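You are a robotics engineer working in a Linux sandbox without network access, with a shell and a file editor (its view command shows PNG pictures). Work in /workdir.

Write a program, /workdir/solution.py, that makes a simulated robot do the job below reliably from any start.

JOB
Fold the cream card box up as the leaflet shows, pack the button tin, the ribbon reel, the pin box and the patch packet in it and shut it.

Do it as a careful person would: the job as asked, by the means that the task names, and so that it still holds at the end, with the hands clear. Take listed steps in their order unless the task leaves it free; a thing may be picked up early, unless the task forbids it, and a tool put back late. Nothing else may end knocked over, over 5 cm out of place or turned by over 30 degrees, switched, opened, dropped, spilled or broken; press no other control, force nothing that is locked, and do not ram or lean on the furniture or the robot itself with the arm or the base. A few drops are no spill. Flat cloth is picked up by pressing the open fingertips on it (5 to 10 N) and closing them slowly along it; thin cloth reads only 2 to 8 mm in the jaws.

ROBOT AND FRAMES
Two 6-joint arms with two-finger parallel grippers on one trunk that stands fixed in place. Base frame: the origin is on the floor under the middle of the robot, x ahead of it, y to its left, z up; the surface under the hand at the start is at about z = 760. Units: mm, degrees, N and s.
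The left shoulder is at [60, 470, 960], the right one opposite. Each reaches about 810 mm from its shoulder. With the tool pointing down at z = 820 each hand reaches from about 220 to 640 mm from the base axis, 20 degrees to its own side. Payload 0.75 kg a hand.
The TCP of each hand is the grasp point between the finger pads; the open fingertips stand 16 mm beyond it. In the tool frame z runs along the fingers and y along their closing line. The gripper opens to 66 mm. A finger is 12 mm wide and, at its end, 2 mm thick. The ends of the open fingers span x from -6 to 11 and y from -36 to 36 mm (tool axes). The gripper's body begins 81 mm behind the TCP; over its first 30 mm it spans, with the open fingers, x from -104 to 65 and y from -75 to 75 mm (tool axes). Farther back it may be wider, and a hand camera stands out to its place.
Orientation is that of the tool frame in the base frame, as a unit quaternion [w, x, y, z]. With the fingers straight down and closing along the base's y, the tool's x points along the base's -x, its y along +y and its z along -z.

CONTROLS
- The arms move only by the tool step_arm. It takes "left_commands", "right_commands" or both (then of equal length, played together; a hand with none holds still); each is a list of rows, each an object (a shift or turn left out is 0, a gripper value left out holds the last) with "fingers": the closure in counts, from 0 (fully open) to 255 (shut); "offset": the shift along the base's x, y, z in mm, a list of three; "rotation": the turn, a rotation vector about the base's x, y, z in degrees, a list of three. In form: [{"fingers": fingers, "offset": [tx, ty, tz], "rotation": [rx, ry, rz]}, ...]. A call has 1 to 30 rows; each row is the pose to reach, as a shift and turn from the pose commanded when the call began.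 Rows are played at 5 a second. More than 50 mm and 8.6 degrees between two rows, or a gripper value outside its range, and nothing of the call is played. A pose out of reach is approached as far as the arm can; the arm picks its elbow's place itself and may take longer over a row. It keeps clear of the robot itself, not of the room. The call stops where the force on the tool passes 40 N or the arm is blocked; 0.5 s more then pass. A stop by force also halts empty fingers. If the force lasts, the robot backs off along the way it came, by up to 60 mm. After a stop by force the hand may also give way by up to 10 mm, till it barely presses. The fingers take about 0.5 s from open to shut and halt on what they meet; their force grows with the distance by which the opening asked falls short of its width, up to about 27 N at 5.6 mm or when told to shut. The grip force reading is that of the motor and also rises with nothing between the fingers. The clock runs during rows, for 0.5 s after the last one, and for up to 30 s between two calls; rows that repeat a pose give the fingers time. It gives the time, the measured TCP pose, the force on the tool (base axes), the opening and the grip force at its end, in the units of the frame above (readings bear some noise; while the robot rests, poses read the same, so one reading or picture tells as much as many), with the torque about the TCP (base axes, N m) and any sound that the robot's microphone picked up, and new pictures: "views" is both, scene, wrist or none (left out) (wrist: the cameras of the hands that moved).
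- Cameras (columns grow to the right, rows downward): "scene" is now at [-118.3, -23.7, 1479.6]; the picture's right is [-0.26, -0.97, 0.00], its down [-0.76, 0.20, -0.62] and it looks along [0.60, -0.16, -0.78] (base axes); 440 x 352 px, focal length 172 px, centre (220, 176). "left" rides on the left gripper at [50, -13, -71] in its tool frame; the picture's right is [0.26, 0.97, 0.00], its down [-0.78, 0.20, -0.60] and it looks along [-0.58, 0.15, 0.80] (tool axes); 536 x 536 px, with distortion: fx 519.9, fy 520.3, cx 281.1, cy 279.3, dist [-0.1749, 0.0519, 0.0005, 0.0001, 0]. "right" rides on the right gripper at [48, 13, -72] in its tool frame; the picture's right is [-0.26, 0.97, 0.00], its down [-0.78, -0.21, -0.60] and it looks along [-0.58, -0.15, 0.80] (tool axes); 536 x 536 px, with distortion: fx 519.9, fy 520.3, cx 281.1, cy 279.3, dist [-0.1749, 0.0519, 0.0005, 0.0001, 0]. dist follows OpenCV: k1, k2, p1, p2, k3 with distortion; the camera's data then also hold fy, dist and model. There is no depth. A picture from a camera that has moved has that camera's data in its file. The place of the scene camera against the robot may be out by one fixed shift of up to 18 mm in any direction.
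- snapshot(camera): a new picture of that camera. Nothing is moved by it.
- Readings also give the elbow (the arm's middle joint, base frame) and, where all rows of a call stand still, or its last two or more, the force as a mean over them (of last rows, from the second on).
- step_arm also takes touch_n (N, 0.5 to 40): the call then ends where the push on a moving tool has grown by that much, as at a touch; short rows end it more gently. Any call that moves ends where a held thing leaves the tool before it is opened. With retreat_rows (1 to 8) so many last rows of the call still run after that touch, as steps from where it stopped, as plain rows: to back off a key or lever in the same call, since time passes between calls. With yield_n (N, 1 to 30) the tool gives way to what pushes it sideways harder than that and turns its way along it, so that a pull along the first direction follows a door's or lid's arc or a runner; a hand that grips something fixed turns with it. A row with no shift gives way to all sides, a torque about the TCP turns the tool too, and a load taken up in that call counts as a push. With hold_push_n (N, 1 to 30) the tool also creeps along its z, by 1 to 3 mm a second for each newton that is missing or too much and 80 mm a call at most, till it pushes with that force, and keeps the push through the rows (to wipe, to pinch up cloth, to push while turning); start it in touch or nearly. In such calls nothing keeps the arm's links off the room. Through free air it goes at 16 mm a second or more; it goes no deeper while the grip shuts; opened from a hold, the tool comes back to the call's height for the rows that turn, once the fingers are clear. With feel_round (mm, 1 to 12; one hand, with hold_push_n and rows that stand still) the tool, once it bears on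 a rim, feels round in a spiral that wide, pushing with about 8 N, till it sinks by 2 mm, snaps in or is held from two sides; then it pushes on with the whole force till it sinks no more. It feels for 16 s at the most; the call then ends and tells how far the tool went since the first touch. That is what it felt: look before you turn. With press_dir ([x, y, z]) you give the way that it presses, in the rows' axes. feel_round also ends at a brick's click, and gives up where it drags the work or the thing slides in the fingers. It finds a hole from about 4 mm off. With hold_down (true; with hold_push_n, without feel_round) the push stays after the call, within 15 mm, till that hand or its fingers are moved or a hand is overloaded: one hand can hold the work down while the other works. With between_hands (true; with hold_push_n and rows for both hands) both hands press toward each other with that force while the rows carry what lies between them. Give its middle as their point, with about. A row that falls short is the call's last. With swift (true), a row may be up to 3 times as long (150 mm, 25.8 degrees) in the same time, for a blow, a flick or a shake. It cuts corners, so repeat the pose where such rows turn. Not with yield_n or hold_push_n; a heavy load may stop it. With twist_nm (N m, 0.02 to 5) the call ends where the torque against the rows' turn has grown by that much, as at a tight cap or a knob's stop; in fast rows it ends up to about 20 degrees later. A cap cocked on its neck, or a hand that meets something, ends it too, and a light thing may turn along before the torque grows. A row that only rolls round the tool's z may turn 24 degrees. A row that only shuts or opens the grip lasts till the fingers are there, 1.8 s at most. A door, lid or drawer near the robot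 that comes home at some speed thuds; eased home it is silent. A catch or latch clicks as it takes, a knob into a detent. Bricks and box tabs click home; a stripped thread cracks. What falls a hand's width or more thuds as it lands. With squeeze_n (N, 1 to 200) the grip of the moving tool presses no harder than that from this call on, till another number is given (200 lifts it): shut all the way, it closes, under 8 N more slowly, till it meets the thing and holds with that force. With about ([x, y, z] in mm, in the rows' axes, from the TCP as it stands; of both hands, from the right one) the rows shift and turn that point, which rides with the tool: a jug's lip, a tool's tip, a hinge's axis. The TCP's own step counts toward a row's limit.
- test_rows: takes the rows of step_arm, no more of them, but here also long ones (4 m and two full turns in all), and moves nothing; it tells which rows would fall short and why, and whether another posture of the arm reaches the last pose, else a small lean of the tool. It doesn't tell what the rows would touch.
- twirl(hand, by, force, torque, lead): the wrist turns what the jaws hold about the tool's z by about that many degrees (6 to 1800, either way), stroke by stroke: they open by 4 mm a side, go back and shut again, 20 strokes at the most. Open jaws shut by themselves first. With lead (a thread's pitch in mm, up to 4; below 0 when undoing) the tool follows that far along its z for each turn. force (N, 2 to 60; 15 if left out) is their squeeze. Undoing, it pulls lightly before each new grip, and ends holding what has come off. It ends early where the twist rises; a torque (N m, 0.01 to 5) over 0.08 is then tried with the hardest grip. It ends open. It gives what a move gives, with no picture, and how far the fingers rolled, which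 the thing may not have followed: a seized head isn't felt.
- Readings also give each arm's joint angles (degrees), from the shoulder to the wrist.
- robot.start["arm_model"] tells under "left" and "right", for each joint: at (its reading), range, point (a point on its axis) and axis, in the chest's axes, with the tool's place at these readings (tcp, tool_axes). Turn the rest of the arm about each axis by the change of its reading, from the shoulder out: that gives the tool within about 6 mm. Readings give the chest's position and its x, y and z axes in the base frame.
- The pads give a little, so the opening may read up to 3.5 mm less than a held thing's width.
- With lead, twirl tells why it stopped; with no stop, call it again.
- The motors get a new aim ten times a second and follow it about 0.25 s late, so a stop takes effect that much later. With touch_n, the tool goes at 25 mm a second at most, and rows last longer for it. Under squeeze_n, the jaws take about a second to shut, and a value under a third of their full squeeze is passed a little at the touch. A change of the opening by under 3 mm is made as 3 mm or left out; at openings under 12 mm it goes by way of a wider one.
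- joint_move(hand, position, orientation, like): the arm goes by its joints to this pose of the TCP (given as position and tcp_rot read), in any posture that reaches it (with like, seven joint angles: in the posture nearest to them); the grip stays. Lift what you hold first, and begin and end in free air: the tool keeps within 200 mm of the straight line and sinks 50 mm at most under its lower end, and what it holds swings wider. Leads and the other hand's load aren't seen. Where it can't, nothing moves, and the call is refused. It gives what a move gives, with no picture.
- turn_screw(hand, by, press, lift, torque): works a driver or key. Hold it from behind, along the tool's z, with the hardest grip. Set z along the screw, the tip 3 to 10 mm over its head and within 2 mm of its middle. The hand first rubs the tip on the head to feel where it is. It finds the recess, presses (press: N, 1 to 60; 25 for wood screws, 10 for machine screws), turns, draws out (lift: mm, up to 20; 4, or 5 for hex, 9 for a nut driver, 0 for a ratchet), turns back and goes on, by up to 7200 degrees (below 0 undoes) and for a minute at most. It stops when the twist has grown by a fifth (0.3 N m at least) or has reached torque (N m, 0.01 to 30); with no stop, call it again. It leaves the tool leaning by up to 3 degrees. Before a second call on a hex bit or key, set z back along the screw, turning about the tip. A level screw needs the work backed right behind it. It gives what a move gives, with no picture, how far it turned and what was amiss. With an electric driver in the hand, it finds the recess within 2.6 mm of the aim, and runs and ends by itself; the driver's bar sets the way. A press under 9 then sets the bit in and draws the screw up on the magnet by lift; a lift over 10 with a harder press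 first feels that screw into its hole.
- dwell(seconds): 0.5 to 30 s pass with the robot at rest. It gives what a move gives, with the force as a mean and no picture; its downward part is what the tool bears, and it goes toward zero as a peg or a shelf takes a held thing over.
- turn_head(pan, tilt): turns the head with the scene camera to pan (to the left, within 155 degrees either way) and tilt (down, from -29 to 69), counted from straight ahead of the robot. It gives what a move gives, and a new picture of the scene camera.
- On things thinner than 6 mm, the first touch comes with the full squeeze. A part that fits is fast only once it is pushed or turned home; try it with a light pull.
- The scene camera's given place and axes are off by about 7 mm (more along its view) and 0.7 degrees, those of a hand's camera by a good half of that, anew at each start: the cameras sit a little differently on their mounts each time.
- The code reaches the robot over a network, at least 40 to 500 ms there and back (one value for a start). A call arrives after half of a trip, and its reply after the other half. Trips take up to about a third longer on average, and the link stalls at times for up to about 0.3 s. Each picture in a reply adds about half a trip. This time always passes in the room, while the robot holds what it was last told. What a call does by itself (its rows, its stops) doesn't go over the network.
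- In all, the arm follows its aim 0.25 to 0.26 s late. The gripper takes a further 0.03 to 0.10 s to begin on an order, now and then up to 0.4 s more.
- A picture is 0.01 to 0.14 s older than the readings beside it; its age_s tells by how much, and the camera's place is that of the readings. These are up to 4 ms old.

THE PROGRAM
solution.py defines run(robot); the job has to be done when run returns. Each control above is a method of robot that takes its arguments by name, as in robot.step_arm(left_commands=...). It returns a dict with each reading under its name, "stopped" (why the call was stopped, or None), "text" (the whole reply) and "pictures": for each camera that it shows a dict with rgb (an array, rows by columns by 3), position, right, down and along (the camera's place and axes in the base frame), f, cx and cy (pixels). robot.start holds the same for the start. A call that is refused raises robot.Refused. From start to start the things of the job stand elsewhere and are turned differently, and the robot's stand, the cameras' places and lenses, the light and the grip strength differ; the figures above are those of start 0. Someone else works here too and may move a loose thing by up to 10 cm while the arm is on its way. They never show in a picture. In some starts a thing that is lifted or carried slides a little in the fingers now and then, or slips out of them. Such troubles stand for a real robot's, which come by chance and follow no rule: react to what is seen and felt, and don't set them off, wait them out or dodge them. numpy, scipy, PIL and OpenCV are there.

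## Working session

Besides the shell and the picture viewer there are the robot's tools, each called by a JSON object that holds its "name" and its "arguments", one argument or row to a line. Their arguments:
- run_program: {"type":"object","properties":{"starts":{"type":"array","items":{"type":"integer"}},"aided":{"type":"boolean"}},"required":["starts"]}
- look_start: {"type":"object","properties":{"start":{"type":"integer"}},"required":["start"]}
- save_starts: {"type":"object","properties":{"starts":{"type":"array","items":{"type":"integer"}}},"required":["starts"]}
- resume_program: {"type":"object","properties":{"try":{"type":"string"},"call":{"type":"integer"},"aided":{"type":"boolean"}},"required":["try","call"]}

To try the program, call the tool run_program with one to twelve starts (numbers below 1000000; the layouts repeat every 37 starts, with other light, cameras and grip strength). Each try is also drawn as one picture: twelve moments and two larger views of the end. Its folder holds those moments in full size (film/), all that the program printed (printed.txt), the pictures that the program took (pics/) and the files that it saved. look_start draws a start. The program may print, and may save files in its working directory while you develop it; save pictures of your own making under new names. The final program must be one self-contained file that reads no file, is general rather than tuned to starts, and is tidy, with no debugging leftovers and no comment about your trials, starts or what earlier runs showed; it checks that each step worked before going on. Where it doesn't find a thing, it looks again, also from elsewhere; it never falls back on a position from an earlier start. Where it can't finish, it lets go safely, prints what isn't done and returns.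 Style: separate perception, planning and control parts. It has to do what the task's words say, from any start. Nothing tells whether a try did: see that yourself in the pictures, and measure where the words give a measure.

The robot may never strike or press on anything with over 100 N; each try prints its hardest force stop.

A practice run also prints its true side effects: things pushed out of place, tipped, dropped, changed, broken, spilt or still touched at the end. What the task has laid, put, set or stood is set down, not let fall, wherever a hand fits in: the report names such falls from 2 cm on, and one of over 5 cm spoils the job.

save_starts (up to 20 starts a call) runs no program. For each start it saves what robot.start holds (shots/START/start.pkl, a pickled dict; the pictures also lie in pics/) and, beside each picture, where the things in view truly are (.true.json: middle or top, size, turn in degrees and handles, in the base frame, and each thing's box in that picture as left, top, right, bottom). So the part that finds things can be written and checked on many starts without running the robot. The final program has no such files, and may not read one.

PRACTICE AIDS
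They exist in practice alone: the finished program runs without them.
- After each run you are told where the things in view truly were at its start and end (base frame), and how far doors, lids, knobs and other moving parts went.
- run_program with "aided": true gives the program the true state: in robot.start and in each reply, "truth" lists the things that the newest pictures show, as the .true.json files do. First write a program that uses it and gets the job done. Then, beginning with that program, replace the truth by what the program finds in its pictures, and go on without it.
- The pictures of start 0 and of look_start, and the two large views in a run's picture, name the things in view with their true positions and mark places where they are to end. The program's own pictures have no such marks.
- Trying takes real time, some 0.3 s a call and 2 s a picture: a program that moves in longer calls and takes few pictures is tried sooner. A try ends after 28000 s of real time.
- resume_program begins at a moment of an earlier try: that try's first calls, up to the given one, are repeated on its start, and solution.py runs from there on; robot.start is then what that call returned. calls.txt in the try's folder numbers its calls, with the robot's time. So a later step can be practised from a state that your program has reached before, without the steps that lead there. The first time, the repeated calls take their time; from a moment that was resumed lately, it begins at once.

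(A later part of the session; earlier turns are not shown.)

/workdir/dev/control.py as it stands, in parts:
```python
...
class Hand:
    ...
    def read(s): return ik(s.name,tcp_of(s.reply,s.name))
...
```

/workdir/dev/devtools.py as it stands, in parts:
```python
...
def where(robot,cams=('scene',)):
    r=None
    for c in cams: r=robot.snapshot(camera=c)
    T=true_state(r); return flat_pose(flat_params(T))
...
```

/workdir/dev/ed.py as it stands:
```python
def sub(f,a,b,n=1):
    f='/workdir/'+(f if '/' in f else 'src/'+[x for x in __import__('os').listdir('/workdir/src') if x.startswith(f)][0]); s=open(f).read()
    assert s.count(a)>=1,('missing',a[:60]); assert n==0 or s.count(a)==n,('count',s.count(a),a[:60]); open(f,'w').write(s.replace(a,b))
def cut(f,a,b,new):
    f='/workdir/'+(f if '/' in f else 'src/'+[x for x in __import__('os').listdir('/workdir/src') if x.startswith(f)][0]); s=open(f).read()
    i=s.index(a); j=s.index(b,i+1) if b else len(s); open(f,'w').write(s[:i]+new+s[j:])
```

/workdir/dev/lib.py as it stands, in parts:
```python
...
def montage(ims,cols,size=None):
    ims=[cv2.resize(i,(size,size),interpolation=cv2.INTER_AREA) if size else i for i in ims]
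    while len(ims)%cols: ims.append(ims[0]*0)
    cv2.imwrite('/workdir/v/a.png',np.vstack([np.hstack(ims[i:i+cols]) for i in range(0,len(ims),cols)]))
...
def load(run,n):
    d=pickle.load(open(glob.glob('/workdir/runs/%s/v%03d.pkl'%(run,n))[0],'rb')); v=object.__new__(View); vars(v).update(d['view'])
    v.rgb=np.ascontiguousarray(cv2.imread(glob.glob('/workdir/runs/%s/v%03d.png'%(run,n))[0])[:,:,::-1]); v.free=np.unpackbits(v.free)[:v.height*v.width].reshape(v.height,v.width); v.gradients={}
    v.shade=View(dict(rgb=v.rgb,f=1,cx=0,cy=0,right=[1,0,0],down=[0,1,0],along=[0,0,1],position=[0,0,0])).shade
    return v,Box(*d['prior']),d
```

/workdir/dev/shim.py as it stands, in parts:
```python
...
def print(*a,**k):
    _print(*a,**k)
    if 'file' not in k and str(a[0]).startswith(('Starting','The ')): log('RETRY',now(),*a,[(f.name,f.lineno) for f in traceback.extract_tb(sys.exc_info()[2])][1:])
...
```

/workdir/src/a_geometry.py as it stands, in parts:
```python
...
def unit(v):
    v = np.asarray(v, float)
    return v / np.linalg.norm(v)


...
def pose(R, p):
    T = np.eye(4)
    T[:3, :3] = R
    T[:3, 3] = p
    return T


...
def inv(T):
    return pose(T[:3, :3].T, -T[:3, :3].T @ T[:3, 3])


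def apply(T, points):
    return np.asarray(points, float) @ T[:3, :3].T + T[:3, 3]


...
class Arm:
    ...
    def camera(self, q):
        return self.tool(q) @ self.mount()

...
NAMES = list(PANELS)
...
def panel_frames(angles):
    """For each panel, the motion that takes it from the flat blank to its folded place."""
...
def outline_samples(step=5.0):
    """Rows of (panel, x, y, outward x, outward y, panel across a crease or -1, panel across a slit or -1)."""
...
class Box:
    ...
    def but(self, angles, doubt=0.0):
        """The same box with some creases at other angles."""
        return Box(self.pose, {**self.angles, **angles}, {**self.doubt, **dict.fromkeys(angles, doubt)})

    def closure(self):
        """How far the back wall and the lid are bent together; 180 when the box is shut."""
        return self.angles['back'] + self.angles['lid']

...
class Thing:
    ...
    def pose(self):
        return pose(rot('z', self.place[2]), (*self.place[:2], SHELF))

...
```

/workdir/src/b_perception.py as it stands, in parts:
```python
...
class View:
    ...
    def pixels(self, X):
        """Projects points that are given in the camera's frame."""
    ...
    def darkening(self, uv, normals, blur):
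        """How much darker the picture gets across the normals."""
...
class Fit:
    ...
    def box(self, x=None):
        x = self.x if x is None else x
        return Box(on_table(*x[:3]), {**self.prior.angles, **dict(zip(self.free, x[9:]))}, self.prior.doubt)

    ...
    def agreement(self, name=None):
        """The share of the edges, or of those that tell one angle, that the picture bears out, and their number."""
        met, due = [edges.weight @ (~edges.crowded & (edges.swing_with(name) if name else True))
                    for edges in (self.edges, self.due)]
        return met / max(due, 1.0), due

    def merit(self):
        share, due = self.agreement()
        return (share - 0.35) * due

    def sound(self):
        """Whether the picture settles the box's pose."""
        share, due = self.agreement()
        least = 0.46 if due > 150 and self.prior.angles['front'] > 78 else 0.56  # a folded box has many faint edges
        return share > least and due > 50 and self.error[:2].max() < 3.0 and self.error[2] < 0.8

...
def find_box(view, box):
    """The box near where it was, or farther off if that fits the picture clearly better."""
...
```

View /workdir/v/a.png

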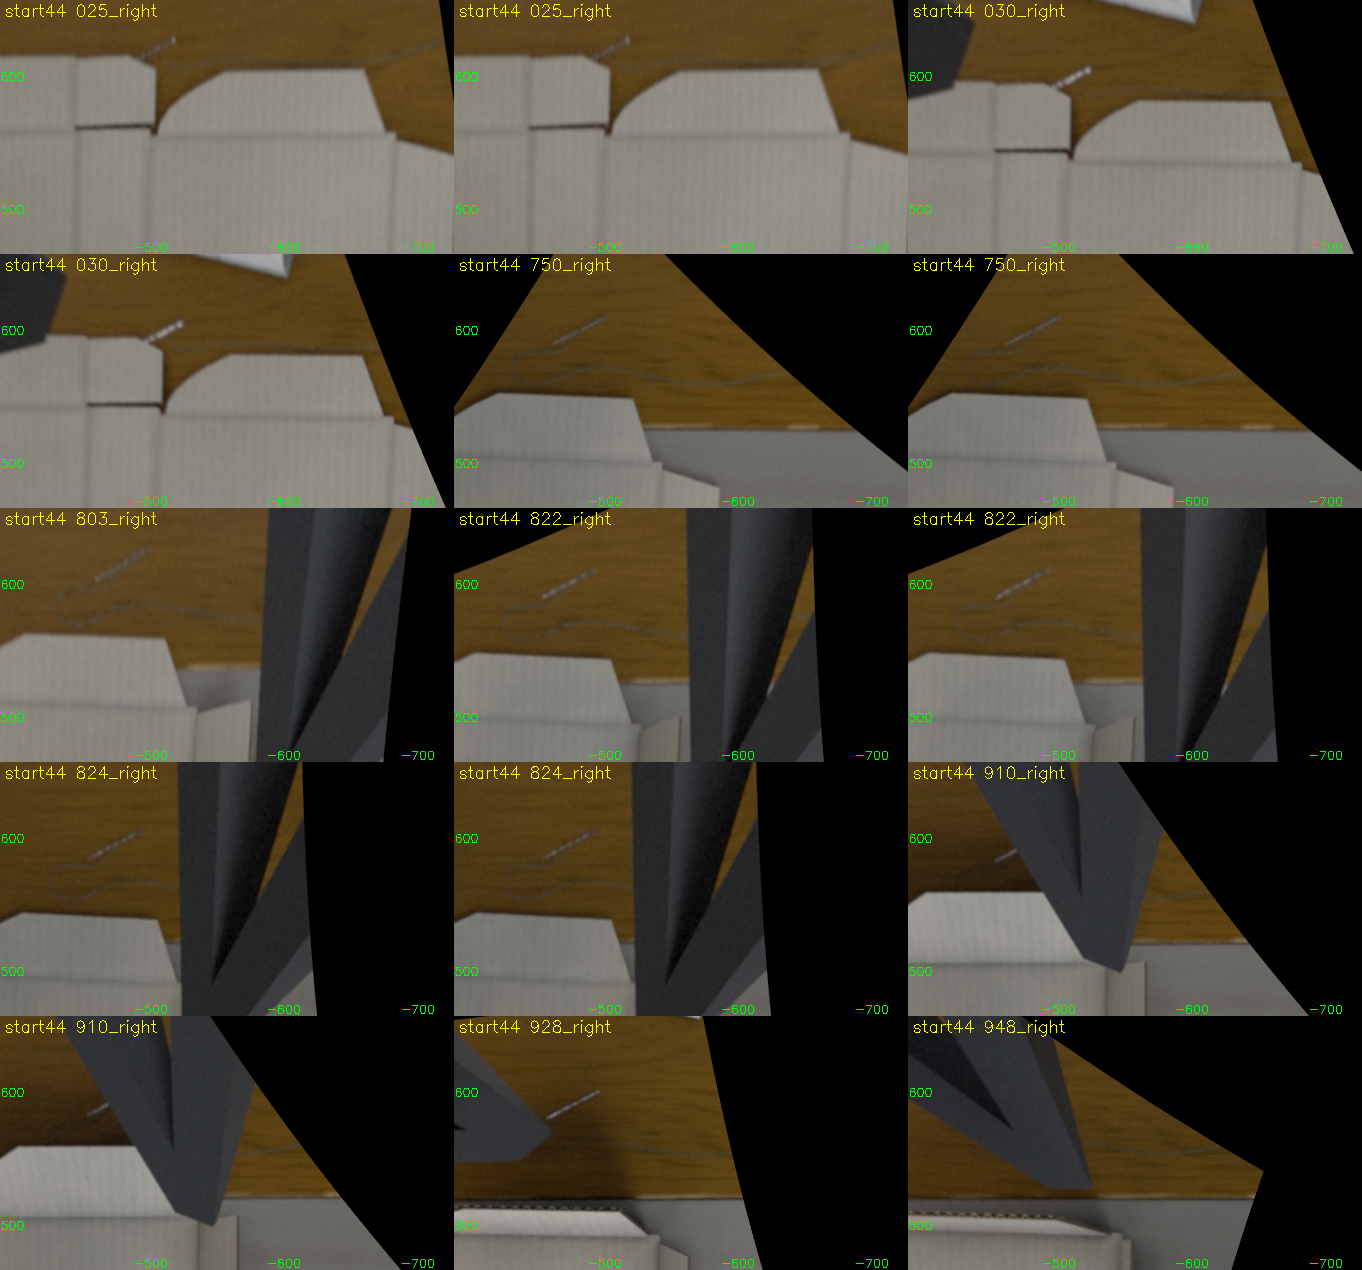

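```bash
cd /workdir; sed -n 235,388p src/a_geometry.py
```

```text
        if len(Q) > 1 and np.abs(np.diff(Q, axis=0)).max() > 150:
            return -500.0
        return float(min((Q - RANGES[:, 0]).min(), (RANGES[:, 1] - Q).min()))


# ======================================================================================
# Model of the box
# ======================================================================================
# Box frame: origin under the middle of the floor, y toward the front wall, z up.
# '+' names the panels on the side of +x, which lies away from the robot.

CARD = 3.0


def mirrored(points):
    return [(-x, y) for x, y in points][::-1]


def symmetric(points):
    return points + mirrored(points)


SIDE = [(96.5, -88.4), (147.3, -88.4), (147.3, 88.4), (96.5, 88.4)]
FRONT_EAR = [(99.6, 88.4), (145.6, 88.4), (145.6, 127.5), (135.4, 148), (99.6, 148)]
BACK_EAR = [(99.6, -146), (135.4, -146), (145.6, -126.7), (145.6, -88.4), (99.6, -88.4)]
WING = [(91.5, -309.4), (135.1, -291.8), (135, -195.4), (127.5, -180), (118.5, -166), (109, -156),
        (100, -150), (91.5, -148.5)]
SLOT = [(35, 82.6), (35, 87), (71.2, 87), (71.2, 82.6)]
# name: parent, middle of the crease, direction away from the parent, outline in the flat blank
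PANELS = {
    'floor': (None, None, None, symmetric([(96.5, -91.5), (96.5, 91.5)])),
    'side+': ('floor', (96.5, 0), (1, 0), SIDE),
    'side-': ('floor', (-96.5, 0), (-1, 0), mirrored(SIDE)),
    'front ear+': ('side+', (122, 88.4), (0, 1), FRONT_EAR),
    'front ear-': ('side-', (-122, 88.4), (0, 1), mirrored(FRONT_EAR)),
    'back ear+': ('side+', (122, -88.4), (0, -1), BACK_EAR),
    'back ear-': ('side-', (-122, -88.4), (0, -1), mirrored(BACK_EAR)),
    'front': ('floor', (0, 91.5), (0, 1), symmetric([(97.5, 91.5), (97.5, 142.6)])),
    'top': ('front', (0, 142.6), (0, 1), symmetric([(94, 142.6), (94, 149.3)])),
    'inner': ('top', (0, 149.3), (0, 1),
              symmetric([(94, 149.3), (91.6, 198.4), (71, 198.4), (69, 201.3), (38, 201.3), (36, 198.4)])),
    'back': ('floor', (0, -91.5), (0, -1), symmetric([(96.5, -142.7), (96.5, -91.5)])),
    'lid': ('back', (0, -142.7), (0, -1), symmetric([(92.9, -316), (92.9, -142.7)])),
    'wing+': ('lid', (91.5, -230), (1, 0), WING),
    'wing-': ('lid', (-91.5, -230), (-1, 0), mirrored(WING)),
    'flap': ('lid', (0, -316), (0, -1), symmetric([(75.1, -358.6), (87.5, -316)]))}
NAMES = list(PANELS)
TUCKED = {'side+': 89.0, 'side-': 89.0, 'front ear+': 89.6, 'front ear-': 89.6,
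          'front': 89.5, 'top': 84.0, 'inner': 95.0}
HINGES = NAMES[1:]


def signed(name, sign):
    return name + ('+' if sign > 0 else '-')


def panel_frames(angles):
    """For each panel, the motion that takes it from the flat blank to its folded place."""
    frames = {'floor': np.eye(4)}
    for name in HINGES:
        parent, (x, y), (dx, dy), _ = PANELS[name]
        angle = angles.get(name, 0.0)
        frames[name] = frames[parent] @ turn_about((dy, -dx, 0), (x, y, CARD / 2), angle) if angle else frames[parent]
    return frames


def outline_samples(step=5.0):
    """Rows of (panel, x, y, outward x, outward y, panel across a crease or -1, panel across a slit or -1)."""
    def panel_at(point, among):
        return next((NAMES.index(other) for other in among if inside(PANELS[other][3], *point)), -1)

    rows = []
    for index, name in enumerate(NAMES):
        others = [other for other in NAMES if other != name]
        joined = [other for other in others if name == PANELS[other][0] or other == PANELS[name][0]]
        for polygon in [PANELS[name][3]] + ([SLOT, mirrored(SLOT)] if name == 'floor' else []):
            corners = np.array(polygon, float)
            for a, b in zip(corners, np.roll(corners, -1, 0)):
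                count = int(np.linalg.norm(b - a) / step + 0.2)
                out = unit((b - a)[::-1] * (1, -1))
                for t in (np.arange(count) + 0.5) / max(count, 1):
                    p = a + t * (b - a)
                    rows.append((index, *p, *out, panel_at(p + 0.5 * out, joined), panel_at(p + 4.2 * out, NAMES)))
    return np.array(rows, float)


SAMPLES = outline_samples()


def rest_angle(reached):
    """Where a crease springs back to from the farthest angle that it was bent to."""
    return max(0.0, 0.6 * (reached - 14))


class Box:
    """What is known of the box: its pose, the angles of its creases, and how far each is in doubt."""

    def __init__(self, T, angles=None, doubt=None):
        self.pose = T
        self.angles = {**dict.fromkeys(HINGES, 0.0), **(angles or {})}
        self.doubt = dict(doubt or {})

    def expect(self, name, angle, doubt=8.0):
        self.angles[name] = float(angle)
        self.doubt[name] = doubt

    def but(self, angles, doubt=0.0):
        """The same box with some creases at other angles."""
        return Box(self.pose, {**self.angles, **angles}, {**self.doubt, **dict.fromkeys(angles, doubt)})

    def closure(self):
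        """How far the back wall and the lid are bent together; 180 when the box is shut."""
        return self.angles['back'] + self.angles['lid']

    def point(self, x, y, z):
        return apply(self.pose, (x, y, z))

    def facing(self, R):
        """A tool orientation that is given in the box's axes, counted from straight down."""
        return self.pose[:3, :3] @ R @ DOWN

    def rim(self):
        """Points along the edges of the panels that stand off the table."""
        frames = panel_frames(self.angles)
        stack = np.array([frames[name] for name in NAMES])[SAMPLES[:, 0].astype(int)]
        points = np.einsum('nij,nj->ni', stack[:, :3], np.c_[SAMPLES[:, 1:3], [(CARD / 2, 1)] * len(SAMPLES)])
        return apply(self.pose, points[points[:, 2] > 8])


# ======================================================================================
# Model of the things to pack
# ======================================================================================

# name: hue in degrees, size (long, short, height), whether it is round
THINGS = {'ribbon reel': (355, (50, 50, 20), True), 'pin box': (50, (52, 36, 18), False),
          'patch packet': (130, (56, 42, 20), False), 'button tin': (225, (49, 49, 20), True)}
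SHELF = TABLE + 3.3  # the floors of the tray and of the box


class Thing:
    """A thing that lies at (x, y, yaw), with its size as it lies."""

    def __init__(self, name, place, size=None):
        self.name, self.place = name, np.array(place, float)
        self.size, self.round = size or THINGS[name][1], THINGS[name][2]

    def pose(self):
        return pose(rot('z', self.place[2]), (*self.place[:2], SHELF))

    def outline(self):
        """Points round its foot and its top."""
        ring = np.array([heading(angle) for angle in range(0, 360, 15)])
        ring = ring if self.round else ring / abs(ring).max(1, keepdims=True)
        return apply(self.pose(), [(x, y, z) for z in (0, self.size[2]) for x, y in ring * self.size[:2] / 2])
```

```bash
cd /workdir; sed -n 54,328p src/b_perception.py
```

```text
    def darkening(self, uv, normals, blur):
        """How much darker the picture gets across the normals."""
        if blur not in self.gradients:
            soft = cv2.GaussianBlur(self.shade, (0, 0), blur)
            slopes = [cv2.Sobel(soft, cv2.CV_32F, 1, 0), cv2.Sobel(soft, cv2.CV_32F, 0, 1)]
            self.gradients[blur] = np.dstack(slopes) * (-blur * 2.5 / 8)
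        uv = uv.astype(np.float32)
        return (cv2.remap(self.gradients[blur], uv[..., 0], uv[..., 1], cv2.INTER_LINEAR) * normals).sum(-1)


class Edges:
    """The edges of the box that a camera should see: points on the panels, and their places in the picture."""

    def __init__(self, view, box, camera=None, among=NAMES):
        camera = view.pose if camera is None else camera
        frames = panel_frames(box.angles)
        stack = np.array([frames[name] for name in NAMES])
        eye = apply(inv(box.pose), camera[:3, 3])
        eyes = np.array([apply(inv(frame), eye) for frame in stack])

        if box.angles['top'] + box.angles['inner'] > 170:  # the inner wall covers them
            among = [name for name in among if 'front ear' not in name]
        rows = SAMPLES[np.isin(SAMPLES[:, 0], [NAMES.index(name) for name in among])]
        panel, joined, beside = rows[:, [0, 5, 6]].astype(int).T
        upper = eyes[panel, 2] > CARD / 2
        bend = np.degrees(np.arccos(np.clip((stack[panel, :3, 2] * stack[joined, :3, 2]).sum(1), -1, 1)))
        crease = joined >= 0
        inset = np.where(crease & upper, CARD / 2 * np.tan(np.radians(np.minimum(bend, 120) / 2)), 0)
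        points = np.c_[rows[:, 1:3] - inset[:, None] * rows[:, 3:5], upper * CARD]
        outward = np.c_[rows[:, 3:5], np.zeros(len(rows))]
        sight = eyes[panel] - points
        sight /= np.linalg.norm(sight, axis=1, keepdims=True)
        cut_shows = ~crease & ((sight * outward).sum(1) > 0.15)
        level = stack[panel, 2, 2] > 0.97
        keep = np.where(crease, (bend > 35) & (abs(sight[:, 2]) > 0.2), cut_shows | (abs(sight[:, 2]) > 0.1))

        # Where the cut face of a raised panel shows, it is a dark band with a second border.
        band = cut_shows & ~level & ((sight * outward).sum(1) > 0.5)
        pick = np.r_[np.flatnonzero(keep), np.flatnonzero(band)]
        second = np.arange(len(pick)) >= keep.sum()
        self.panel, self.points = panel[pick], points[pick]
        self.points[second, 2] = CARD - self.points[second, 2]
        across = np.c_[np.zeros((len(pick), 2)), np.where(upper[pick] ^ second, -1.0, 1.0)]
        away = np.where(cut_shows[pick, None], across, outward[pick])
        self.darker = ~crease[pick] & ~second & (level | cut_shows)[pick]
        self.crowded = (beside[pick] >= 0) & ~crease[pick] & level[pick] & (stack[beside[pick], 2, 2] > 0.97)
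        self.weight = np.where(crease[pick], 0.5, 1.0)
        self.edge_on = abs(sight[pick, 2]) < 0.1

        to_camera = inv(camera) @ box.pose
        placed = self.placed(box.angles)
        self.uv = view.pixels(apply(to_camera, placed))
        step = [view.pixels(apply(to_camera, placed + np.einsum('nij,nj->ni', stack[self.panel, :3, :3], d))) - self.uv
                for d in (np.cross((0, 0, 1), outward[pick]), away)]
        self.normals = step[0][:, ::-1] * (1, -1) / (np.linalg.norm(step[0], axis=1, keepdims=True) + 1e-9)
        self.normals *= np.sign((self.normals * step[1]).sum(1) + 1e-12)[:, None]
        unhidden = apply(to_camera, placed)[:, 2] > 30
        for index, name in enumerate(NAMES):
            ray = apply(inv(stack[index]), placed) - eyes[index]
            for face in (0.3, CARD - 0.3):
                t = (face - eyes[index, 2]) / np.where(abs(ray[:, 2]) < 1e-6, 1e-6, ray[:, 2])
                before = (t > 0) & ((1 - t) * np.linalg.norm(ray, axis=1) > 3.5) & (self.panel != index)
                if before.any():
                    hit = eyes[index] + t[:, None] * ray
                    unhidden &= ~(before & inside(PANELS[name][3], hit[:, 0], hit[:, 1]))
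        self.select(unhidden)

    def select(self, mask):
        for key, value in vars(self).items():
            setattr(self, key, value[mask])
        return self

    def swing_with(self, name):
        """Which points lie far enough beyond a crease to tell its angle."""
        _, middle, outward, _ = PANELS[name]
        hanging = np.isin(self.panel, [NAMES.index(far) for far in beyond(name)])
        return hanging & ((self.points[:, :2] - middle) @ outward > 18)

    def placed(self, angles):
        """The points in the box's frame."""
        frames = panel_frames(angles)
        stack = np.array([frames[name] for name in NAMES])[self.panel]
        return np.einsum('nij,nj->ni', stack[:, :3, :3], self.points) + stack[:, :3, 3]

    def strength(self, view, uv, blur):
        """Contrast of each edge at the places uv (guesses, edges, 2)."""
        step = view.darkening(uv, self.normals, blur)
        return np.where(self.darker, step, 0.8 * abs(step))

    def match(self, view, reach):
        """Keeps the edges that are found within reach pixels, and notes where."""
        steps = np.arange(-reach, reach + 0.01, 0.5)
        s = self.strength(view, self.uv + steps[:, None, None] * self.normals, 1.0).T
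        merit = np.sqrt(np.clip(s, 0, None)) * np.exp(-0.5 * (steps / (0.8 * reach)) ** 2)
        merit[:, 1:-1] *= (s[:, 1:-1] >= s[:, :-2]) & (s[:, 1:-1] > s[:, 2:])
        merit[:, [0, -1]] = 0
        k, n = np.clip(merit.argmax(1), 1, len(steps) - 2), np.arange(len(s))
        a, b, c = s[n, k - 1], s[n, k], s[n, k + 1]
        self.offset = steps[k] + 0.25 * (a - c) / np.minimum(a - 2 * b + c, -1e-6)
        self.found = self.uv + self.offset[:, None] * self.normals
        self.weight = self.weight * np.clip(b / 0.1, 0, 1)
        return self.select((merit[n, k] > 0) & (b > 0.04))

    def misfit(self, view, to_camera, angles):
        uv = view.pixels(apply(to_camera, self.placed(angles)))
        return ((uv - self.found) * self.normals).sum(1) * self.weight


def beyond(name):
    """A panel and all that hang on it."""
    return [name] + [far for other in HINGES if PANELS[other][0] == name for far in beyond(other)]


def search_place(view, box, reach, turn, step, blur):
    """The shift and turn on the table, about the box's supposed pose, that fits the picture best."""
    loose = [far for name, doubt in box.doubt.items() if doubt > 5 for far in beyond(name)]
    grid = np.arange(-reach, reach + 0.1, step)
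    shifts = np.stack(np.meshgrid(grid, grid, [0.0]), -1).reshape(-1, 1, 3)
    to_camera = inv(view.pose)
    best = (-np.inf, box.pose)
    for angle in np.arange(-turn, turn + 0.01, step / 3):
        guess = Box(box.pose @ turn_about('z', (0, -40, 0), angle), box.angles)
        edges = Edges(view, guess, among=[name for name in NAMES if name not in loose])
        edges.select(~edges.crowded)
        if len(edges.uv) < 10:
            continue
        edges.select(slice(None, None, 1 + len(edges.uv) // 200))
        uv = view.pixels(apply(to_camera @ guess.pose, edges.placed(box.angles)) + shifts @ to_camera[:3, :3].T)
        contrast = np.clip(edges.strength(view, uv, blur), -0.1, 0.25) - 0.02
        score = (contrast * edges.weight * view.shows(uv)).mean(1)
        if score.max() > best[0]:
            best = (score.max(), shift(*shifts[score.argmax(), 0]) @ guess.pose)
    return best[1]


def search_angle(view, box, camera, name):
    """The angle of one crease that fits the picture best; the expected one is favoured a little."""
    loose = [far for other in beyond(name)[1:] if box.doubt.get(other, 0) > 5 for far in beyond(other)]
    among = [far for far in beyond(name) if far not in loose]
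    guesses = np.arange(-42.0 if 'ear' in name else -3.0, 110.0, 1.5)
    if 'ear' not in name and box.doubt[name] < 15:
        guesses = guesses[abs(guesses - np.clip(box.angles[name], 0, 100)) < 3.2 * box.doubt[name]]
    scores = -np.minimum(0.1 * ((guesses - box.angles[name]) / box.doubt[name]) ** 2, 1.0)
    for k, angle in enumerate(guesses):
        edges = Edges(view, Box(box.pose, {**box.angles, name: angle}), camera, among)
        edges.select(view.shows(edges.uv) & ~edges.crowded & edges.swing_with(name))
        if len(edges.uv):
            contrast = np.clip(edges.strength(view, edges.uv[None], 1.3), -0.03, 0.15)[0] - 0.06
            scores[k] += contrast @ np.where(edges.edge_on, 0.5, edges.weight)
    return float(guesses[np.argmax(scores)])


class Fit:
    """Fits the box's pose and doubtful angles to one picture.  play: how far the camera may be off (degrees, mm)."""

    def __init__(self, view, box, play=(0.3, 1.0), reach=10.0):
        self.view, self.prior, self.play = view, box, np.repeat(play, 3)
        self.free = [name for name in HINGES if box.doubt.get(name, 0) > 0]
        self.x = np.r_[place_of(box.pose), np.zeros(6), [box.angles[name] for name in self.free]]
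        self.expected = self.x.copy()
        self.spread = np.r_[30, 30, 8, self.play, [box.doubt[name] for name in self.free]]
        self.error = self.spread
        loose = [name for name in self.free if box.doubt[name] > 5]
        firm = [name for name in NAMES if not any(name in beyond(other) for other in loose)]
        for share in (1.0, 0.6, 0.4):
            self.refine(max(2.5, share * reach), firm)
        for name in loose:
            self.x[9 + self.free.index(name)] = search_angle(view, self.box(), self.camera(), name)
        for pixels in (4.0, 2.5, 2.0):
            self.refine(pixels, NAMES)
        self.due, self.edges = self.visible(NAMES), self.visible(NAMES)
        if len(self.edges.uv):
            self.edges.match(view, 2.0).select(abs(self.edges.offset) < 1.2)

    def box(self, x=None):
        x = self.x if x is None else x
        return Box(on_table(*x[:3]), {**self.prior.angles, **dict(zip(self.free, x[9:]))}, self.prior.doubt)

    def camera(self, x=None):
        return self.view.pose @ twist((self.x if x is None else x)[3:9], np.array([0, 0, -100.0]))

    def visible(self, among):
        edges = Edges(self.view, self.box(), self.camera(), among)
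        return edges.select(self.view.shows(edges.uv))

    def refine(self, reach, among):
        edges = self.visible(among)
        if reach > 5:
            edges.select(~edges.crowded)
        if len(edges.uv) < 8 or len(edges.match(self.view, reach).uv) < 8:
            return

        def residuals(x):
            box = self.box(x)
            misfit = edges.misfit(self.view, inv(self.camera(x)) @ box.pose, box.angles) / (reach / 3)
            return np.r_[np.sign(misfit) * np.sqrt(np.log1p(misfit ** 2)), (x - self.expected) / self.spread]

        solution = least_squares(residuals, self.x, x_scale=self.spread, max_nfev=12)
        self.x = solution.x
        self.error = np.sqrt(np.diag(np.linalg.inv(solution.jac.T @ solution.jac)))

    def agreement(self, name=None):
        """The share of the edges, or of those that tell one angle, that the picture bears out, and their number."""
        met, due = [edges.weight @ (~edges.crowded & (edges.swing_with(name) if name else True))
                    for edges in (self.edges, self.due)]
        return met / max(due, 1.0), due

    def merit(self):
        share, due = self.agreement()
        return (share - 0.35) * due

    def sound(self):
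        """Whether the picture settles the box's pose."""
        share, due = self.agreement()
        least = 0.46 if due > 150 and self.prior.angles['front'] > 78 else 0.56  # a folded box has many faint edges
        return share > least and due > 50 and self.error[:2].max() < 3.0 and self.error[2] < 0.8

    def edge_on(self, name):
        """Whether a panel is seen edge on, so that its crease may be mistaken for it."""
        flags = self.due.edge_on[self.due.panel == NAMES.index(name)]
        return flags.sum() > len(flags) / 2

    def shows(self, name):
        share, due = self.agreement(name)
        if self.edge_on(name):
            return 'ear' in name and share > 0.75 and due > 6
        return share > 0.55 and due > 6

    def confirms(self, name):
        return abs(self.box().angles[name] - self.prior.angles[name]) < 5 and not self.edge_on(name)

    def result(self):
        box = self.box()
        for name, error in zip(self.free, self.error[9:]):
            box.doubt[name] = float(np.clip(3 * error, 2.0, max(2.0, self.prior.doubt[name])))
        return box


def find_box(view, box):
    """The box near where it was, or farther off if that fits the picture clearly better."""
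    def fit_within(reach, turn, step):
        guess = Box(search_place(view, box, reach, turn, step, step), box.angles, box.doubt)
        return Fit(view, guess, reach=2.5 * step)

    fit = fit_within(9, 2, 3.0)
    for search in ((36, 9, 4.0), (114, 48, 6.0)):
        if fit.agreement()[0] < 0.78 or not fit.sound():
            wide = fit_within(*search)
            fit = wide if wide.merit() > 1.1 * fit.merit() + 3 else fit

    # The edges of a wall run side by side, and one may have been taken for another.
    if fit.agreement()[0] < 0.6:
        found = fit.box().pose
        for x, y in ((0, 10), (0, -10), (8, 0), (-8, 0)):
            beside = Fit(view, Box(found @ shift(x, y, 0), box.angles, box.doubt), reach=5.0)
            fit = beside if beside.merit() > fit.merit() + 2 else fit

    # Creases that the picture does not bear out may have been knocked, so they are sought anew.
    amiss = [name for name in fit.free if fit.agreement(name)[0] < 0.5 and fit.agreement(name)[1] > 6]
    if amiss:
        doubt = {name: 15.0 if 'wing' in name else 7.0
                 for near in amiss for name in beyond(near) if name in fit.free and name != 'top'}
        found = fit.box()
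        anew = Fit(view, Box(found.pose, {**found.angles, **{name: box.angles[name] for name in doubt}},
                             {**box.doubt, **doubt}), reach=6.0)
        fit = anew if anew.merit() > fit.merit() + 2 else fit
    return fit


def find_held_box(view, box):
    """The box where a hand keeps it, give or take a few millimetres."""
    guesses = [Box(box.pose @ shift(0, y, 0), box.angles, box.doubt) for y in (-4, 0, 4, 8)]
    guesses += [Box(search_place(view, guess, 6, 2, 3.0, 2.0), box.angles, box.doubt) for guess in guesses[1::2]]
    return max((Fit(view, guess, reach=5.5) for guess in guesses), key=Fit.merit)
```

```bash
cd /workdir; cat dev/lib.py; for r in runs/105_*; do awk '/CK pack/{f=1} f' $r/log.txt | grep -B1 closure | grep -v "^--" | paste - - | cut -c1-150 | sed "s/^/${r##*_}/"; done
```

```text
import glob,pickle,json,sys,time
for _f in sorted(glob.glob('/workdir/src/[a-e]_*.py')): exec(compile(open(_f).read(),_f,'exec'))
np.set_printoptions(precision=1,suppress=True,linewidth=200)
def draw(view,box,camera=None,gamma=.6):
    im=(255*(view.rgb/255.)**gamma).astype(np.uint8)[:,:,::-1].copy(); e=Edges(view,box,camera); e.select(view.shows(e.uv))
    for p,d in zip(e.uv,e.darker): cv2.circle(im,tuple(int(v*16) for v in p),14,(0,0,255) if d else (0,255,255),-1,cv2.LINE_AA,4)
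    return im
def montage(ims,cols,size=None):
    ims=[cv2.resize(i,(size,size),interpolation=cv2.INTER_AREA) if size else i for i in ims]
    while len(ims)%cols: ims.append(ims[0]*0)
    cv2.imwrite('/workdir/v/a.png',np.vstack([np.hstack(ims[i:i+cols]) for i in range(0,len(ims),cols)]))
def shot(s):
    r=pickle.load(open('/workdir/shots/%d/start.pkl'%s,'rb')); T={}
    for f in glob.glob('/workdir/shots/%d/pics/*.true.json'%s):
        d=json.load(open(f)); T.update({t['name']:t for t in (d if isinstance(d,list) else d['things'])})
    return r,T
def load(run,n):
    d=pickle.load(open(glob.glob('/workdir/runs/%s/v%03d.pkl'%(run,n))[0],'rb')); v=object.__new__(View); vars(v).update(d['view'])
    v.rgb=np.ascontiguousarray(cv2.imread(glob.glob('/workdir/runs/%s/v%03d.png'%(run,n))[0])[:,:,::-1]); v.free=np.unpackbits(v.free)[:v.height*v.width].reshape(v.height,v.width); v.gradients={}
    v.shade=View(dict(rgb=v.rgb,f=1,cx=0,cy=0,right=[1,0,0],down=[0,1,0],along=[0,0,1],position=[0,0,0])).shade
    return v,Box(*d['prior']),d
start1 t2197 r v106 [388 -200 -1] [-5 -0 0] 0.70/240 lid=84(+6 0.6) flap=92(-49 0.8)	  closure 174 back=87 lid=84 flap=92
start1 t2221 r v107 [388 -198 -1] [-6 1 0] 0.61/346 lid=92(+0 0.6) w-=96(-15 0.7)	  closure 180 back=87 lid=92 flap=87
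start12 t2263 r v116 [412 -209 -3] [4 -4 -0] 0.67/248 flap=91(-28 0.1)	  closure 172 back=87 lid=87 flap=91
start12 t2286 r v117 [415 -210 -3] [8 -5 -0] 0.75/309 lid=92(-0 0.8)	  closure 180 back=88 lid=92 flap=87
start26 t2521 r v110 [388 -236 -3] [-3 -5 -0] 0.84/224 	  closure 178 back=87 lid=90 flap=89
start26 t2538 r v111 [389 -232 -3] [-2 -1 -0] 0.70/266 lid=92(-0 0.8)	  closure 179 back=87 lid=92 flap=88
start28 t2559 r v108 [392 -202 -5] [2 2 0] 0.73/169 	  closure 173 back=87 lid=84 flap=92
start28 t2586 r v109 [394 -206 -5] [4 -1 0] 0.71/302 lid=93(-1 0.9)	  closure 180 back=88 lid=93 flap=87
start29 t2437 r v121 [384 -201 -5] [-9 8 1] 0.66/282 back=87(-15 0.6) lid=83(-5 0.7)	  closure 150 back=87 lid=83 flap=92
start29 t2490 r v125(x2) [381 -198 -5] [-12 11 1] 0.63/223 w+=98(-17 0.8) w-=98(-59 0.5)	  closure 169 back=87 lid=83 flap=92
start29 t2519 r v126 [390 -202 -5] [-3 7 1] 0.66/334 lid=93(+0 0.8) w+=98(-17 0.0) w-=98(-17 0.7)	  closure 181 back=87 lid=93 flap=87
start3 t2414 r v106 [384 -207 -6] [-11 -1 0] 0.69/199 	  closure 172 back=87 lid=87 flap=91
start3 t2456 r v108(x2) [387 -208 -6] [-8 -2 0] 0.69/324 back=88(+6 0.8) lid=92(-6 0.9) flap=88(-51 0.8)	  closure 179 back=88 lid=92 flap=88
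start32 t2352 r v113 [386 -208 -5] [0 0 -0] 0.82/170 	  closure 175 back=87 lid=87 flap=91
start32 t2370 r v114 [388 -205 -5] [2 3 0] 0.73/318 lid=92(+0 0.8)	  closure 180 back=88 lid=92 flap=88
start33 t2633 r v109 [399 -190 -8] [-5 14 0] 0.74/175 	  closure 174 back=87 lid=84 flap=92
start33 t2655 r v110 [402 -197 -8] [-2 9 0] 0.74/289 lid=93(-0 0.8)	  closure 181 back=87 lid=93 flap=87
start34 t2597 r v106 [409 -216 -4] [-1 -7 -0] 0.77/194 be-=90(+6 0.0)	  closure 177 back=88 lid=92 flap=88
start34 t2618 r v107 [409 -213 -4] [-1 -4 -0] 0.72/318 be-=90(+8 0.0) lid=92(-0 0.6)	  closure 180 back=88 lid=92 flap=88
start36 t2745 r v120 [381 -215 -8] [-11 -2 0] 0.72/179 	  closure 174 back=87 lid=86 flap=91
start36 t2769 r v121 [387 -207 -8] [-5 7 0] 0.70/324 lid=93(-0 0.9)	  closure 180 back=88 lid=93 flap=87
start6 t2670 r v111 [408 -225 -5] [-2 2 0] 0.76/296 be-=90(+11 0.2) flap=85(-58 1.0)	  closure 182 back=88 lid=94 flap=85
start6 t2689 r v112 [409 -225 -4] [-1 3 -0] 0.69/307 be-=90(+11 0.0) lid=94(+0 0.9)	  closure 182 back=88 lid=94 flap=85
start8 t2591 r v112 [409 -208 -6] [5 -10 -1] 0.87/172 	  closure 175 back=87 flap=90 lid=88
start8 t2616 r v113 [412 -206 -5] [8 -8 -1] 0.69/302 lid=92(+1 0.7)	  closure 181 back=88 flap=87 lid=92
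```

```bash
cd /workdir; cat > dev/lidprint.py <<'E'
from lib import *
ims=[]
for run,n in (('105_start1',107),('105_start12',117),('105_start28',109),('105_start32',114),('105_start36',121),('105_start33',110)):
    v,b,d=load(run,n); f=find_box(v,b); box=f.box(); F=box.pose@panel_frames(box.angles)['lid']
    s=.25; X,Y=np.meshgrid(np.arange(-100,100,s),np.arange(-330,-130,s))
    P=apply(inv(f.camera())@F,np.stack([X,Y,0*X],-1).reshape(-1,3)); uv=v.pixels(P).reshape(*X.shape,2).astype(np.float32)
    im=cv2.remap(v.rgb,uv[...,0],uv[...,1],cv2.INTER_CUBIC); g=im.astype(float).sum(2)
    def mins(p,c,lo,hi):
        m=(c>lo)&(c<hi); q=p-cv2.GaussianBlur(p[None],(0,0),10)[0]; k=np.flatnonzero(m)[q[m].argmin()]; return c[k],q[k]/p[k]
    px=np.median(g[(Y[:,0]>-290)&(Y[:,0]<-170)],0); py=np.median(g[:,abs(X[0])<60],1)
    print(run,round(box.angles['lid'],1),np.round([mins(px,X[0],-88,-70),mins(px,X[0],70,88),mins(py,Y[:,0],-311,-295),mins(py,Y[:,0],-165,-148)],2).tolist())
    ims.append((255*(im[:,:,::-1]/255.)**.7).astype(np.uint8))
montage(ims,3,440)
E
cd dev; python3 lidprint.py
```

```text
105_start1 92.4 [[-80.0, -0.75], [82.5, -0.37], [-305.5, -0.92], [-162.5, -3.22]]
105_start12 92.0 [[-80.0, -1.1], [81.5, -0.67], [-303.75, -1.29], [-152.25, -0.03]]
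105_start28 92.0 [[-80.0, -1.08], [81.5, -0.48], [-303.75, -0.93], [-164.75, -3.02]]
105_start32 92.1 [[-79.75, -0.78], [81.25, -0.36], [-303.75, -0.91], [-163.0, -2.29]]
105_start36 92.3 [[-80.0, -0.66], [81.0, -0.27], [-303.75, -0.61], [-164.25, -1.34]]
105_start33 93.1 [[-80.25, -0.7], [81.0, -0.32], [-303.75, -0.72], [-160.5, -0.03]]
```

View /workdir/v/a.png

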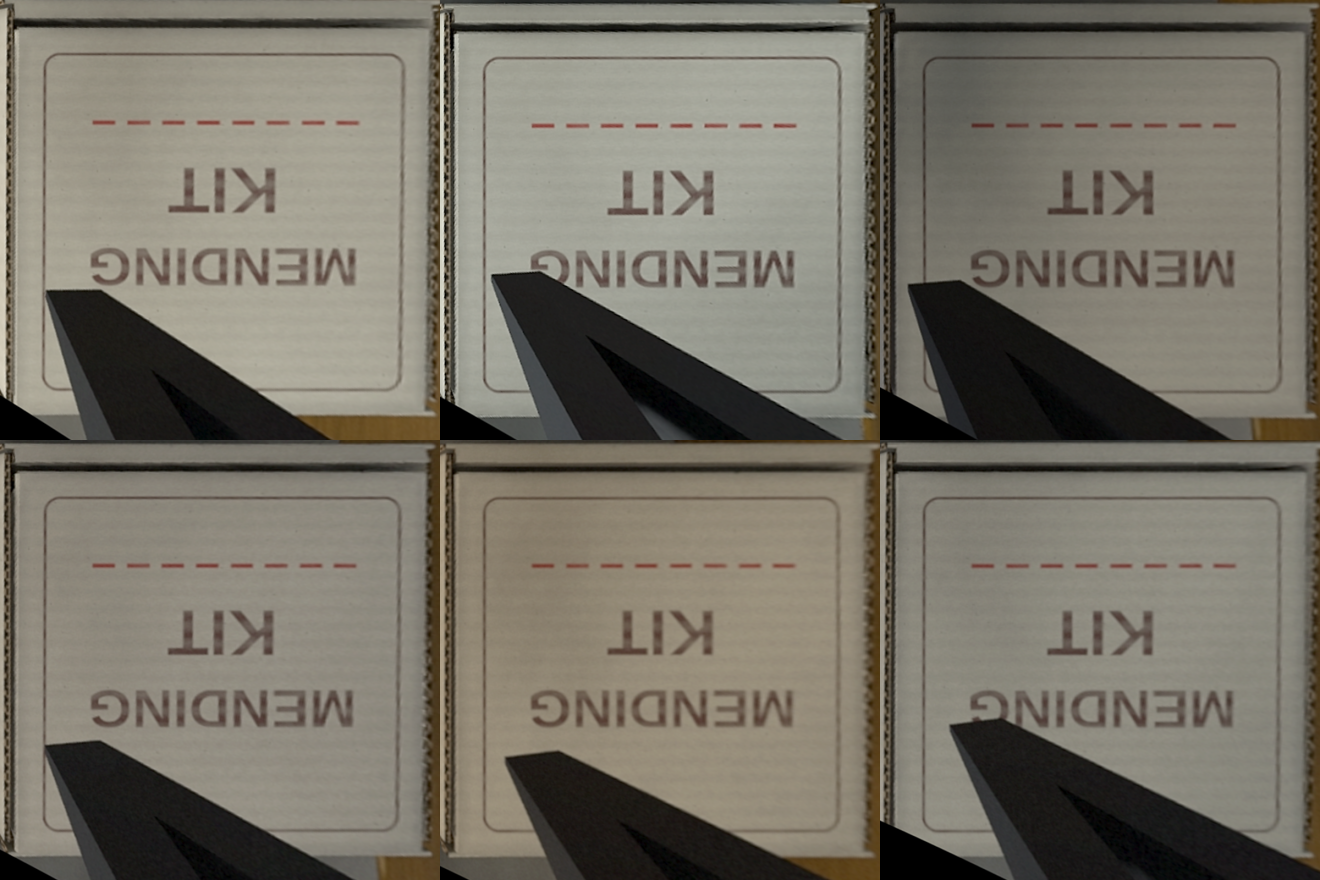

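```bash
cd /workdir; cp -r src src_106; cat > dev/p2.py <<'E'
from ed import *
sub('a',"SAMPLES = outline_samples()\n",
'''SAMPLES = outline_samples()
# The frame that is printed on the outside of the lid, as rows of (x, y, outward x, outward y).
FRAME = np.array([(x, y, 0, out) for x in range(-70, 71, 5) for y, out in ((-303.8, -1), (-152.3, 1))]
                 + [(80.7 * out, y, out, 0) for y in range(-293, -162, 5) for out in (1, -1)], float)
''')
sub('b','''        to_camera = inv(camera) @ box.pose
        placed = self.placed(box.angles)
''','''        self.printed = np.zeros(len(pick), bool)
        along = np.cross((0, 0, 1), outward[pick])

        lid = NAMES.index('lid')
        if 'lid' in among and unit(eyes[lid] - (0, -228, 0))[2] < -0.35:
            flat = np.zeros(len(FRAME))
            more = dict(panel=lid + flat.astype(int), points=np.c_[FRAME[:, :2], flat], weight=flat + 1, printed=flat == 0)
            for key, value in vars(self).items():
                setattr(self, key, np.concatenate([value, more.get(key, flat != 0)]))
            away, along = np.r_[away, np.c_[FRAME[:, 2:], flat]], np.r_[along, np.c_[FRAME[:, :1:-1], flat]]

        to_camera = inv(camera) @ box.pose
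        placed = self.placed(box.angles)
''')
sub('b',"for d in (np.cross((0, 0, 1), outward[pick]), away)]","for d in (along, away)]")
sub('b','''        return np.where(self.darker, step, 0.8 * abs(step))
''','''        step = np.where(self.darker, step, 0.8 * abs(step))
        if self.printed.any():
            into, out_of = (view.darkening(uv + side * 1.2 * blur * self.normals, self.normals, blur) for side in (-1, 1))
            step = np.where(self.printed, np.minimum(into, -out_of) + 0.5 * (into - out_of), step)
        return step
''')
E
cd dev; python3 p2.py; cat > ev7.py <<'E'
# shut-phase right-hand views: old estimate against new ones
import sys,re,os
from lib import *
from multiprocessing import Pool
def items():
    for lg in sorted(glob.glob('/workdir/runs/*/log.txt')):
        run=lg.split('/')[-2]
        if int(run[:3])<int(sys.argv[1]): continue
        L=open(lg).read().split('\n')
        for i,l in enumerate(L):
            m=re.search(r' r v(\d+)(\(x(\d)\))?',L[i-1]) if l.startswith('  closure') else None
            if m:
                for n in range(int(m.group(1))-int(m.group(3) or 1)+1,int(m.group(1))+1): yield run,n
def work(a):
    run,n=a; v,b,d=load(run,n); T=d['true'][1]; t=time.time()
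    sprung=b.but({'back':55.,'lid':55.,'flap':60.},12.)
    out='%-12s v%d true %.0f+%.0f'%(run,n,T['back'],T['lid'])
    fs=[find_box(v,b.but({'back':88.,'flap':90.}).but({'lid':89},5.5)),find_box(v,sprung)]
    if 'find_shut_box' in globals(): fs.insert(0,find_shut_box(v,b.but({'back':88.,'flap':90.})))
    for f in fs: out+=' | %+5.1f %.2f m%3.0f %s'%(f.box().closure()-T['back']-T['lid'],f.agreement()[0],f.merit(),'S' if f.sound() else '-')
    return out+' %.0fs'%(time.time()-t)
if __name__=='__main__':
    with Pool(os.cpu_count()) as p: print('\n'.join(p.map(work,list(items()),1)))
E
nproc; OMP_NUM_THREADS=1 timeout 560 python3 ev7.py 104
```

```text
2
104_start0   v109 true 87+88 |  -1.6 0.62 m 82 S |  -7.2 0.55 m 71 S 12s
104_start0   v110 true 88+92 |  -0.2 0.75 m153 S | -53.7 0.48 m 40 S 12s
104_start15  v106 true 87+83 |  +0.5 0.70 m 95 S |  +3.7 0.49 m 41 S 14s
104_start15  v107 true 88+92 |  +0.1 0.74 m153 S | -79.6 0.43 m 25 - 12s
104_start17  v106 true 87+85 |  +0.3 0.82 m127 S |  -0.2 0.49 m 36 S 9s
104_start17  v107 true 88+92 |  -0.4 0.75 m151 S | -79.7 0.52 m 58 S 13s
104_start18  v107 true 87+87 |  +0.2 0.59 m 83 S |  -3.1 0.45 m 37 - 15s
104_start18  v108 true 88+92 |  -0.5 0.72 m139 S | -63.8 0.40 m 18 - 13s
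104_start19  v103 true 87+88 |  +0.2 0.84 m127 S |  +0.1 0.54 m 70 S 9s
104_start19  v104 true 87+92 |  +0.5 0.77 m156 S | -74.1 0.53 m 57 S 13s
104_start2   v121 true 88+91 |  -0.3 0.78 m167 S |  -0.1 0.73 m162 S 10s
104_start2   v122 true 88+92 |  -0.3 0.71 m146 S | -55.6 0.51 m 60 S 14s
104_start21  v116 true 87+87 |  +0.1 0.84 m129 S |  -0.4 0.82 m123 S 5s
104_start21  v117 true 88+92 |  -0.2 0.74 m158 S | -52.7 0.55 m 68 S 12s
104_start24  v107 true 87+85 |  +0.3 0.86 m135 S |  +0.2 0.82 m121 S 8s
104_start24  v108 true 87+94 |  +1.3 0.83 m177 S | -69.1 0.55 m 64 S 10s
104_start9   v100 true 87+86 |  -8.0 0.57 m 54 S | -61.0 0.46 m 39 - 19s
104_start9   v101 true 88+92 |  -0.1 0.71 m136 S | -56.0 0.49 m 55 S 12s
105_start1   v106 true 87+84 |  +1.0 0.71 m100 S |  +0.4 0.62 m 80 S 11s
105_start1   v107 true 87+92 |  +0.7 0.74 m155 S | -52.3 0.45 m 38 - 13s
105_start12  v116 true 87+87 |  +0.9 0.52 m 55 S |  +1.3 0.64 m 99 S 10s
105_start12  v117 true 88+92 |  +0.1 0.80 m173 S | -71.1 0.56 m 70 S 10s
105_start26  v110 true 87+90 |  -0.0 0.78 m131 S |  -3.3 0.59 m 69 S 12s
105_start26  v111 true 87+92 |  -0.1 0.76 m141 S | -55.0 0.48 m 46 S 12s
105_start28  v108 true 87+84 |  +1.4 0.68 m 88 S |  -0.1 0.75 m106 S 10s
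105_start28  v109 true 88+93 |  -0.4 0.73 m144 S | -58.1 0.50 m 52 S 13s
105_start29  v121 true 87+83 |  +4.4 0.66 m110 S | -23.8 0.54 m 59 - 13s
105_start29  v124 true 87+83 |  -0.3 0.73 m 81 S | -66.2 0.23 m-29 - 13s
105_start29  v125 true 87+83 |  +0.2 0.67 m108 S | -62.1 0.31 m-12 - 15s
105_start29  v126 true 87+93 |  +1.1 0.70 m141 S | -67.0 0.48 m 38 S 13s
105_start3   v106 true 87+87 |  +0.3 0.61 m 86 S |  -8.2 0.53 m 57 S 14s
105_start3   v107 true 88+92 |  -0.1 0.70 m133 S | -67.9 0.53 m 57 S 13s
105_start3   v108 true 88+92 |  +0.2 0.57 m 81 S |  -1.7 0.74 m140 S 10s
105_start32  v113 true 87+87 |  +0.2 0.86 m133 S |  +0.1 0.80 m122 S 2s
105_start32  v114 true 88+92 |  -0.2 0.75 m153 S | -56.5 0.52 m 64 S 13s
105_start33  v109 true 87+84 |  +3.2 0.64 m 79 S |  +0.4 0.83 m127 S 11s
105_start33  v110 true 87+93 |  +0.8 0.77 m157 S | -48.4 0.53 m 49 S 12s
105_start34  v106 true 88+92 |  +0.2 0.77 m154 S |  -4.6 0.62 m 87 S 8s
105_start34  v107 true 88+92 |  -0.3 0.78 m163 S | -74.4 0.52 m 55 S 12s
105_start36  v120 true 87+86 |  +0.4 0.81 m127 S |  -4.5 0.40 m 14 - 12s
105_start36  v121 true 88+93 |  -0.1 0.75 m165 S | -53.6 0.47 m 47 S 13s
105_start6   v111 true 88+94 |  +0.7 0.68 m121 S |  +0.7 0.79 m171 S 6s
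105_start6   v112 true 88+94 |  +0.5 0.78 m168 S | -66.9 0.51 m 55 S 13s
105_start8   v112 true 87+88 |  +0.0 0.84 m133 S | -78.2 0.37 m  4 - 10s
105_start8   v113 true 88+92 |  -0.2 0.73 m145 S | -52.4 0.52 m 54 S 12s
```

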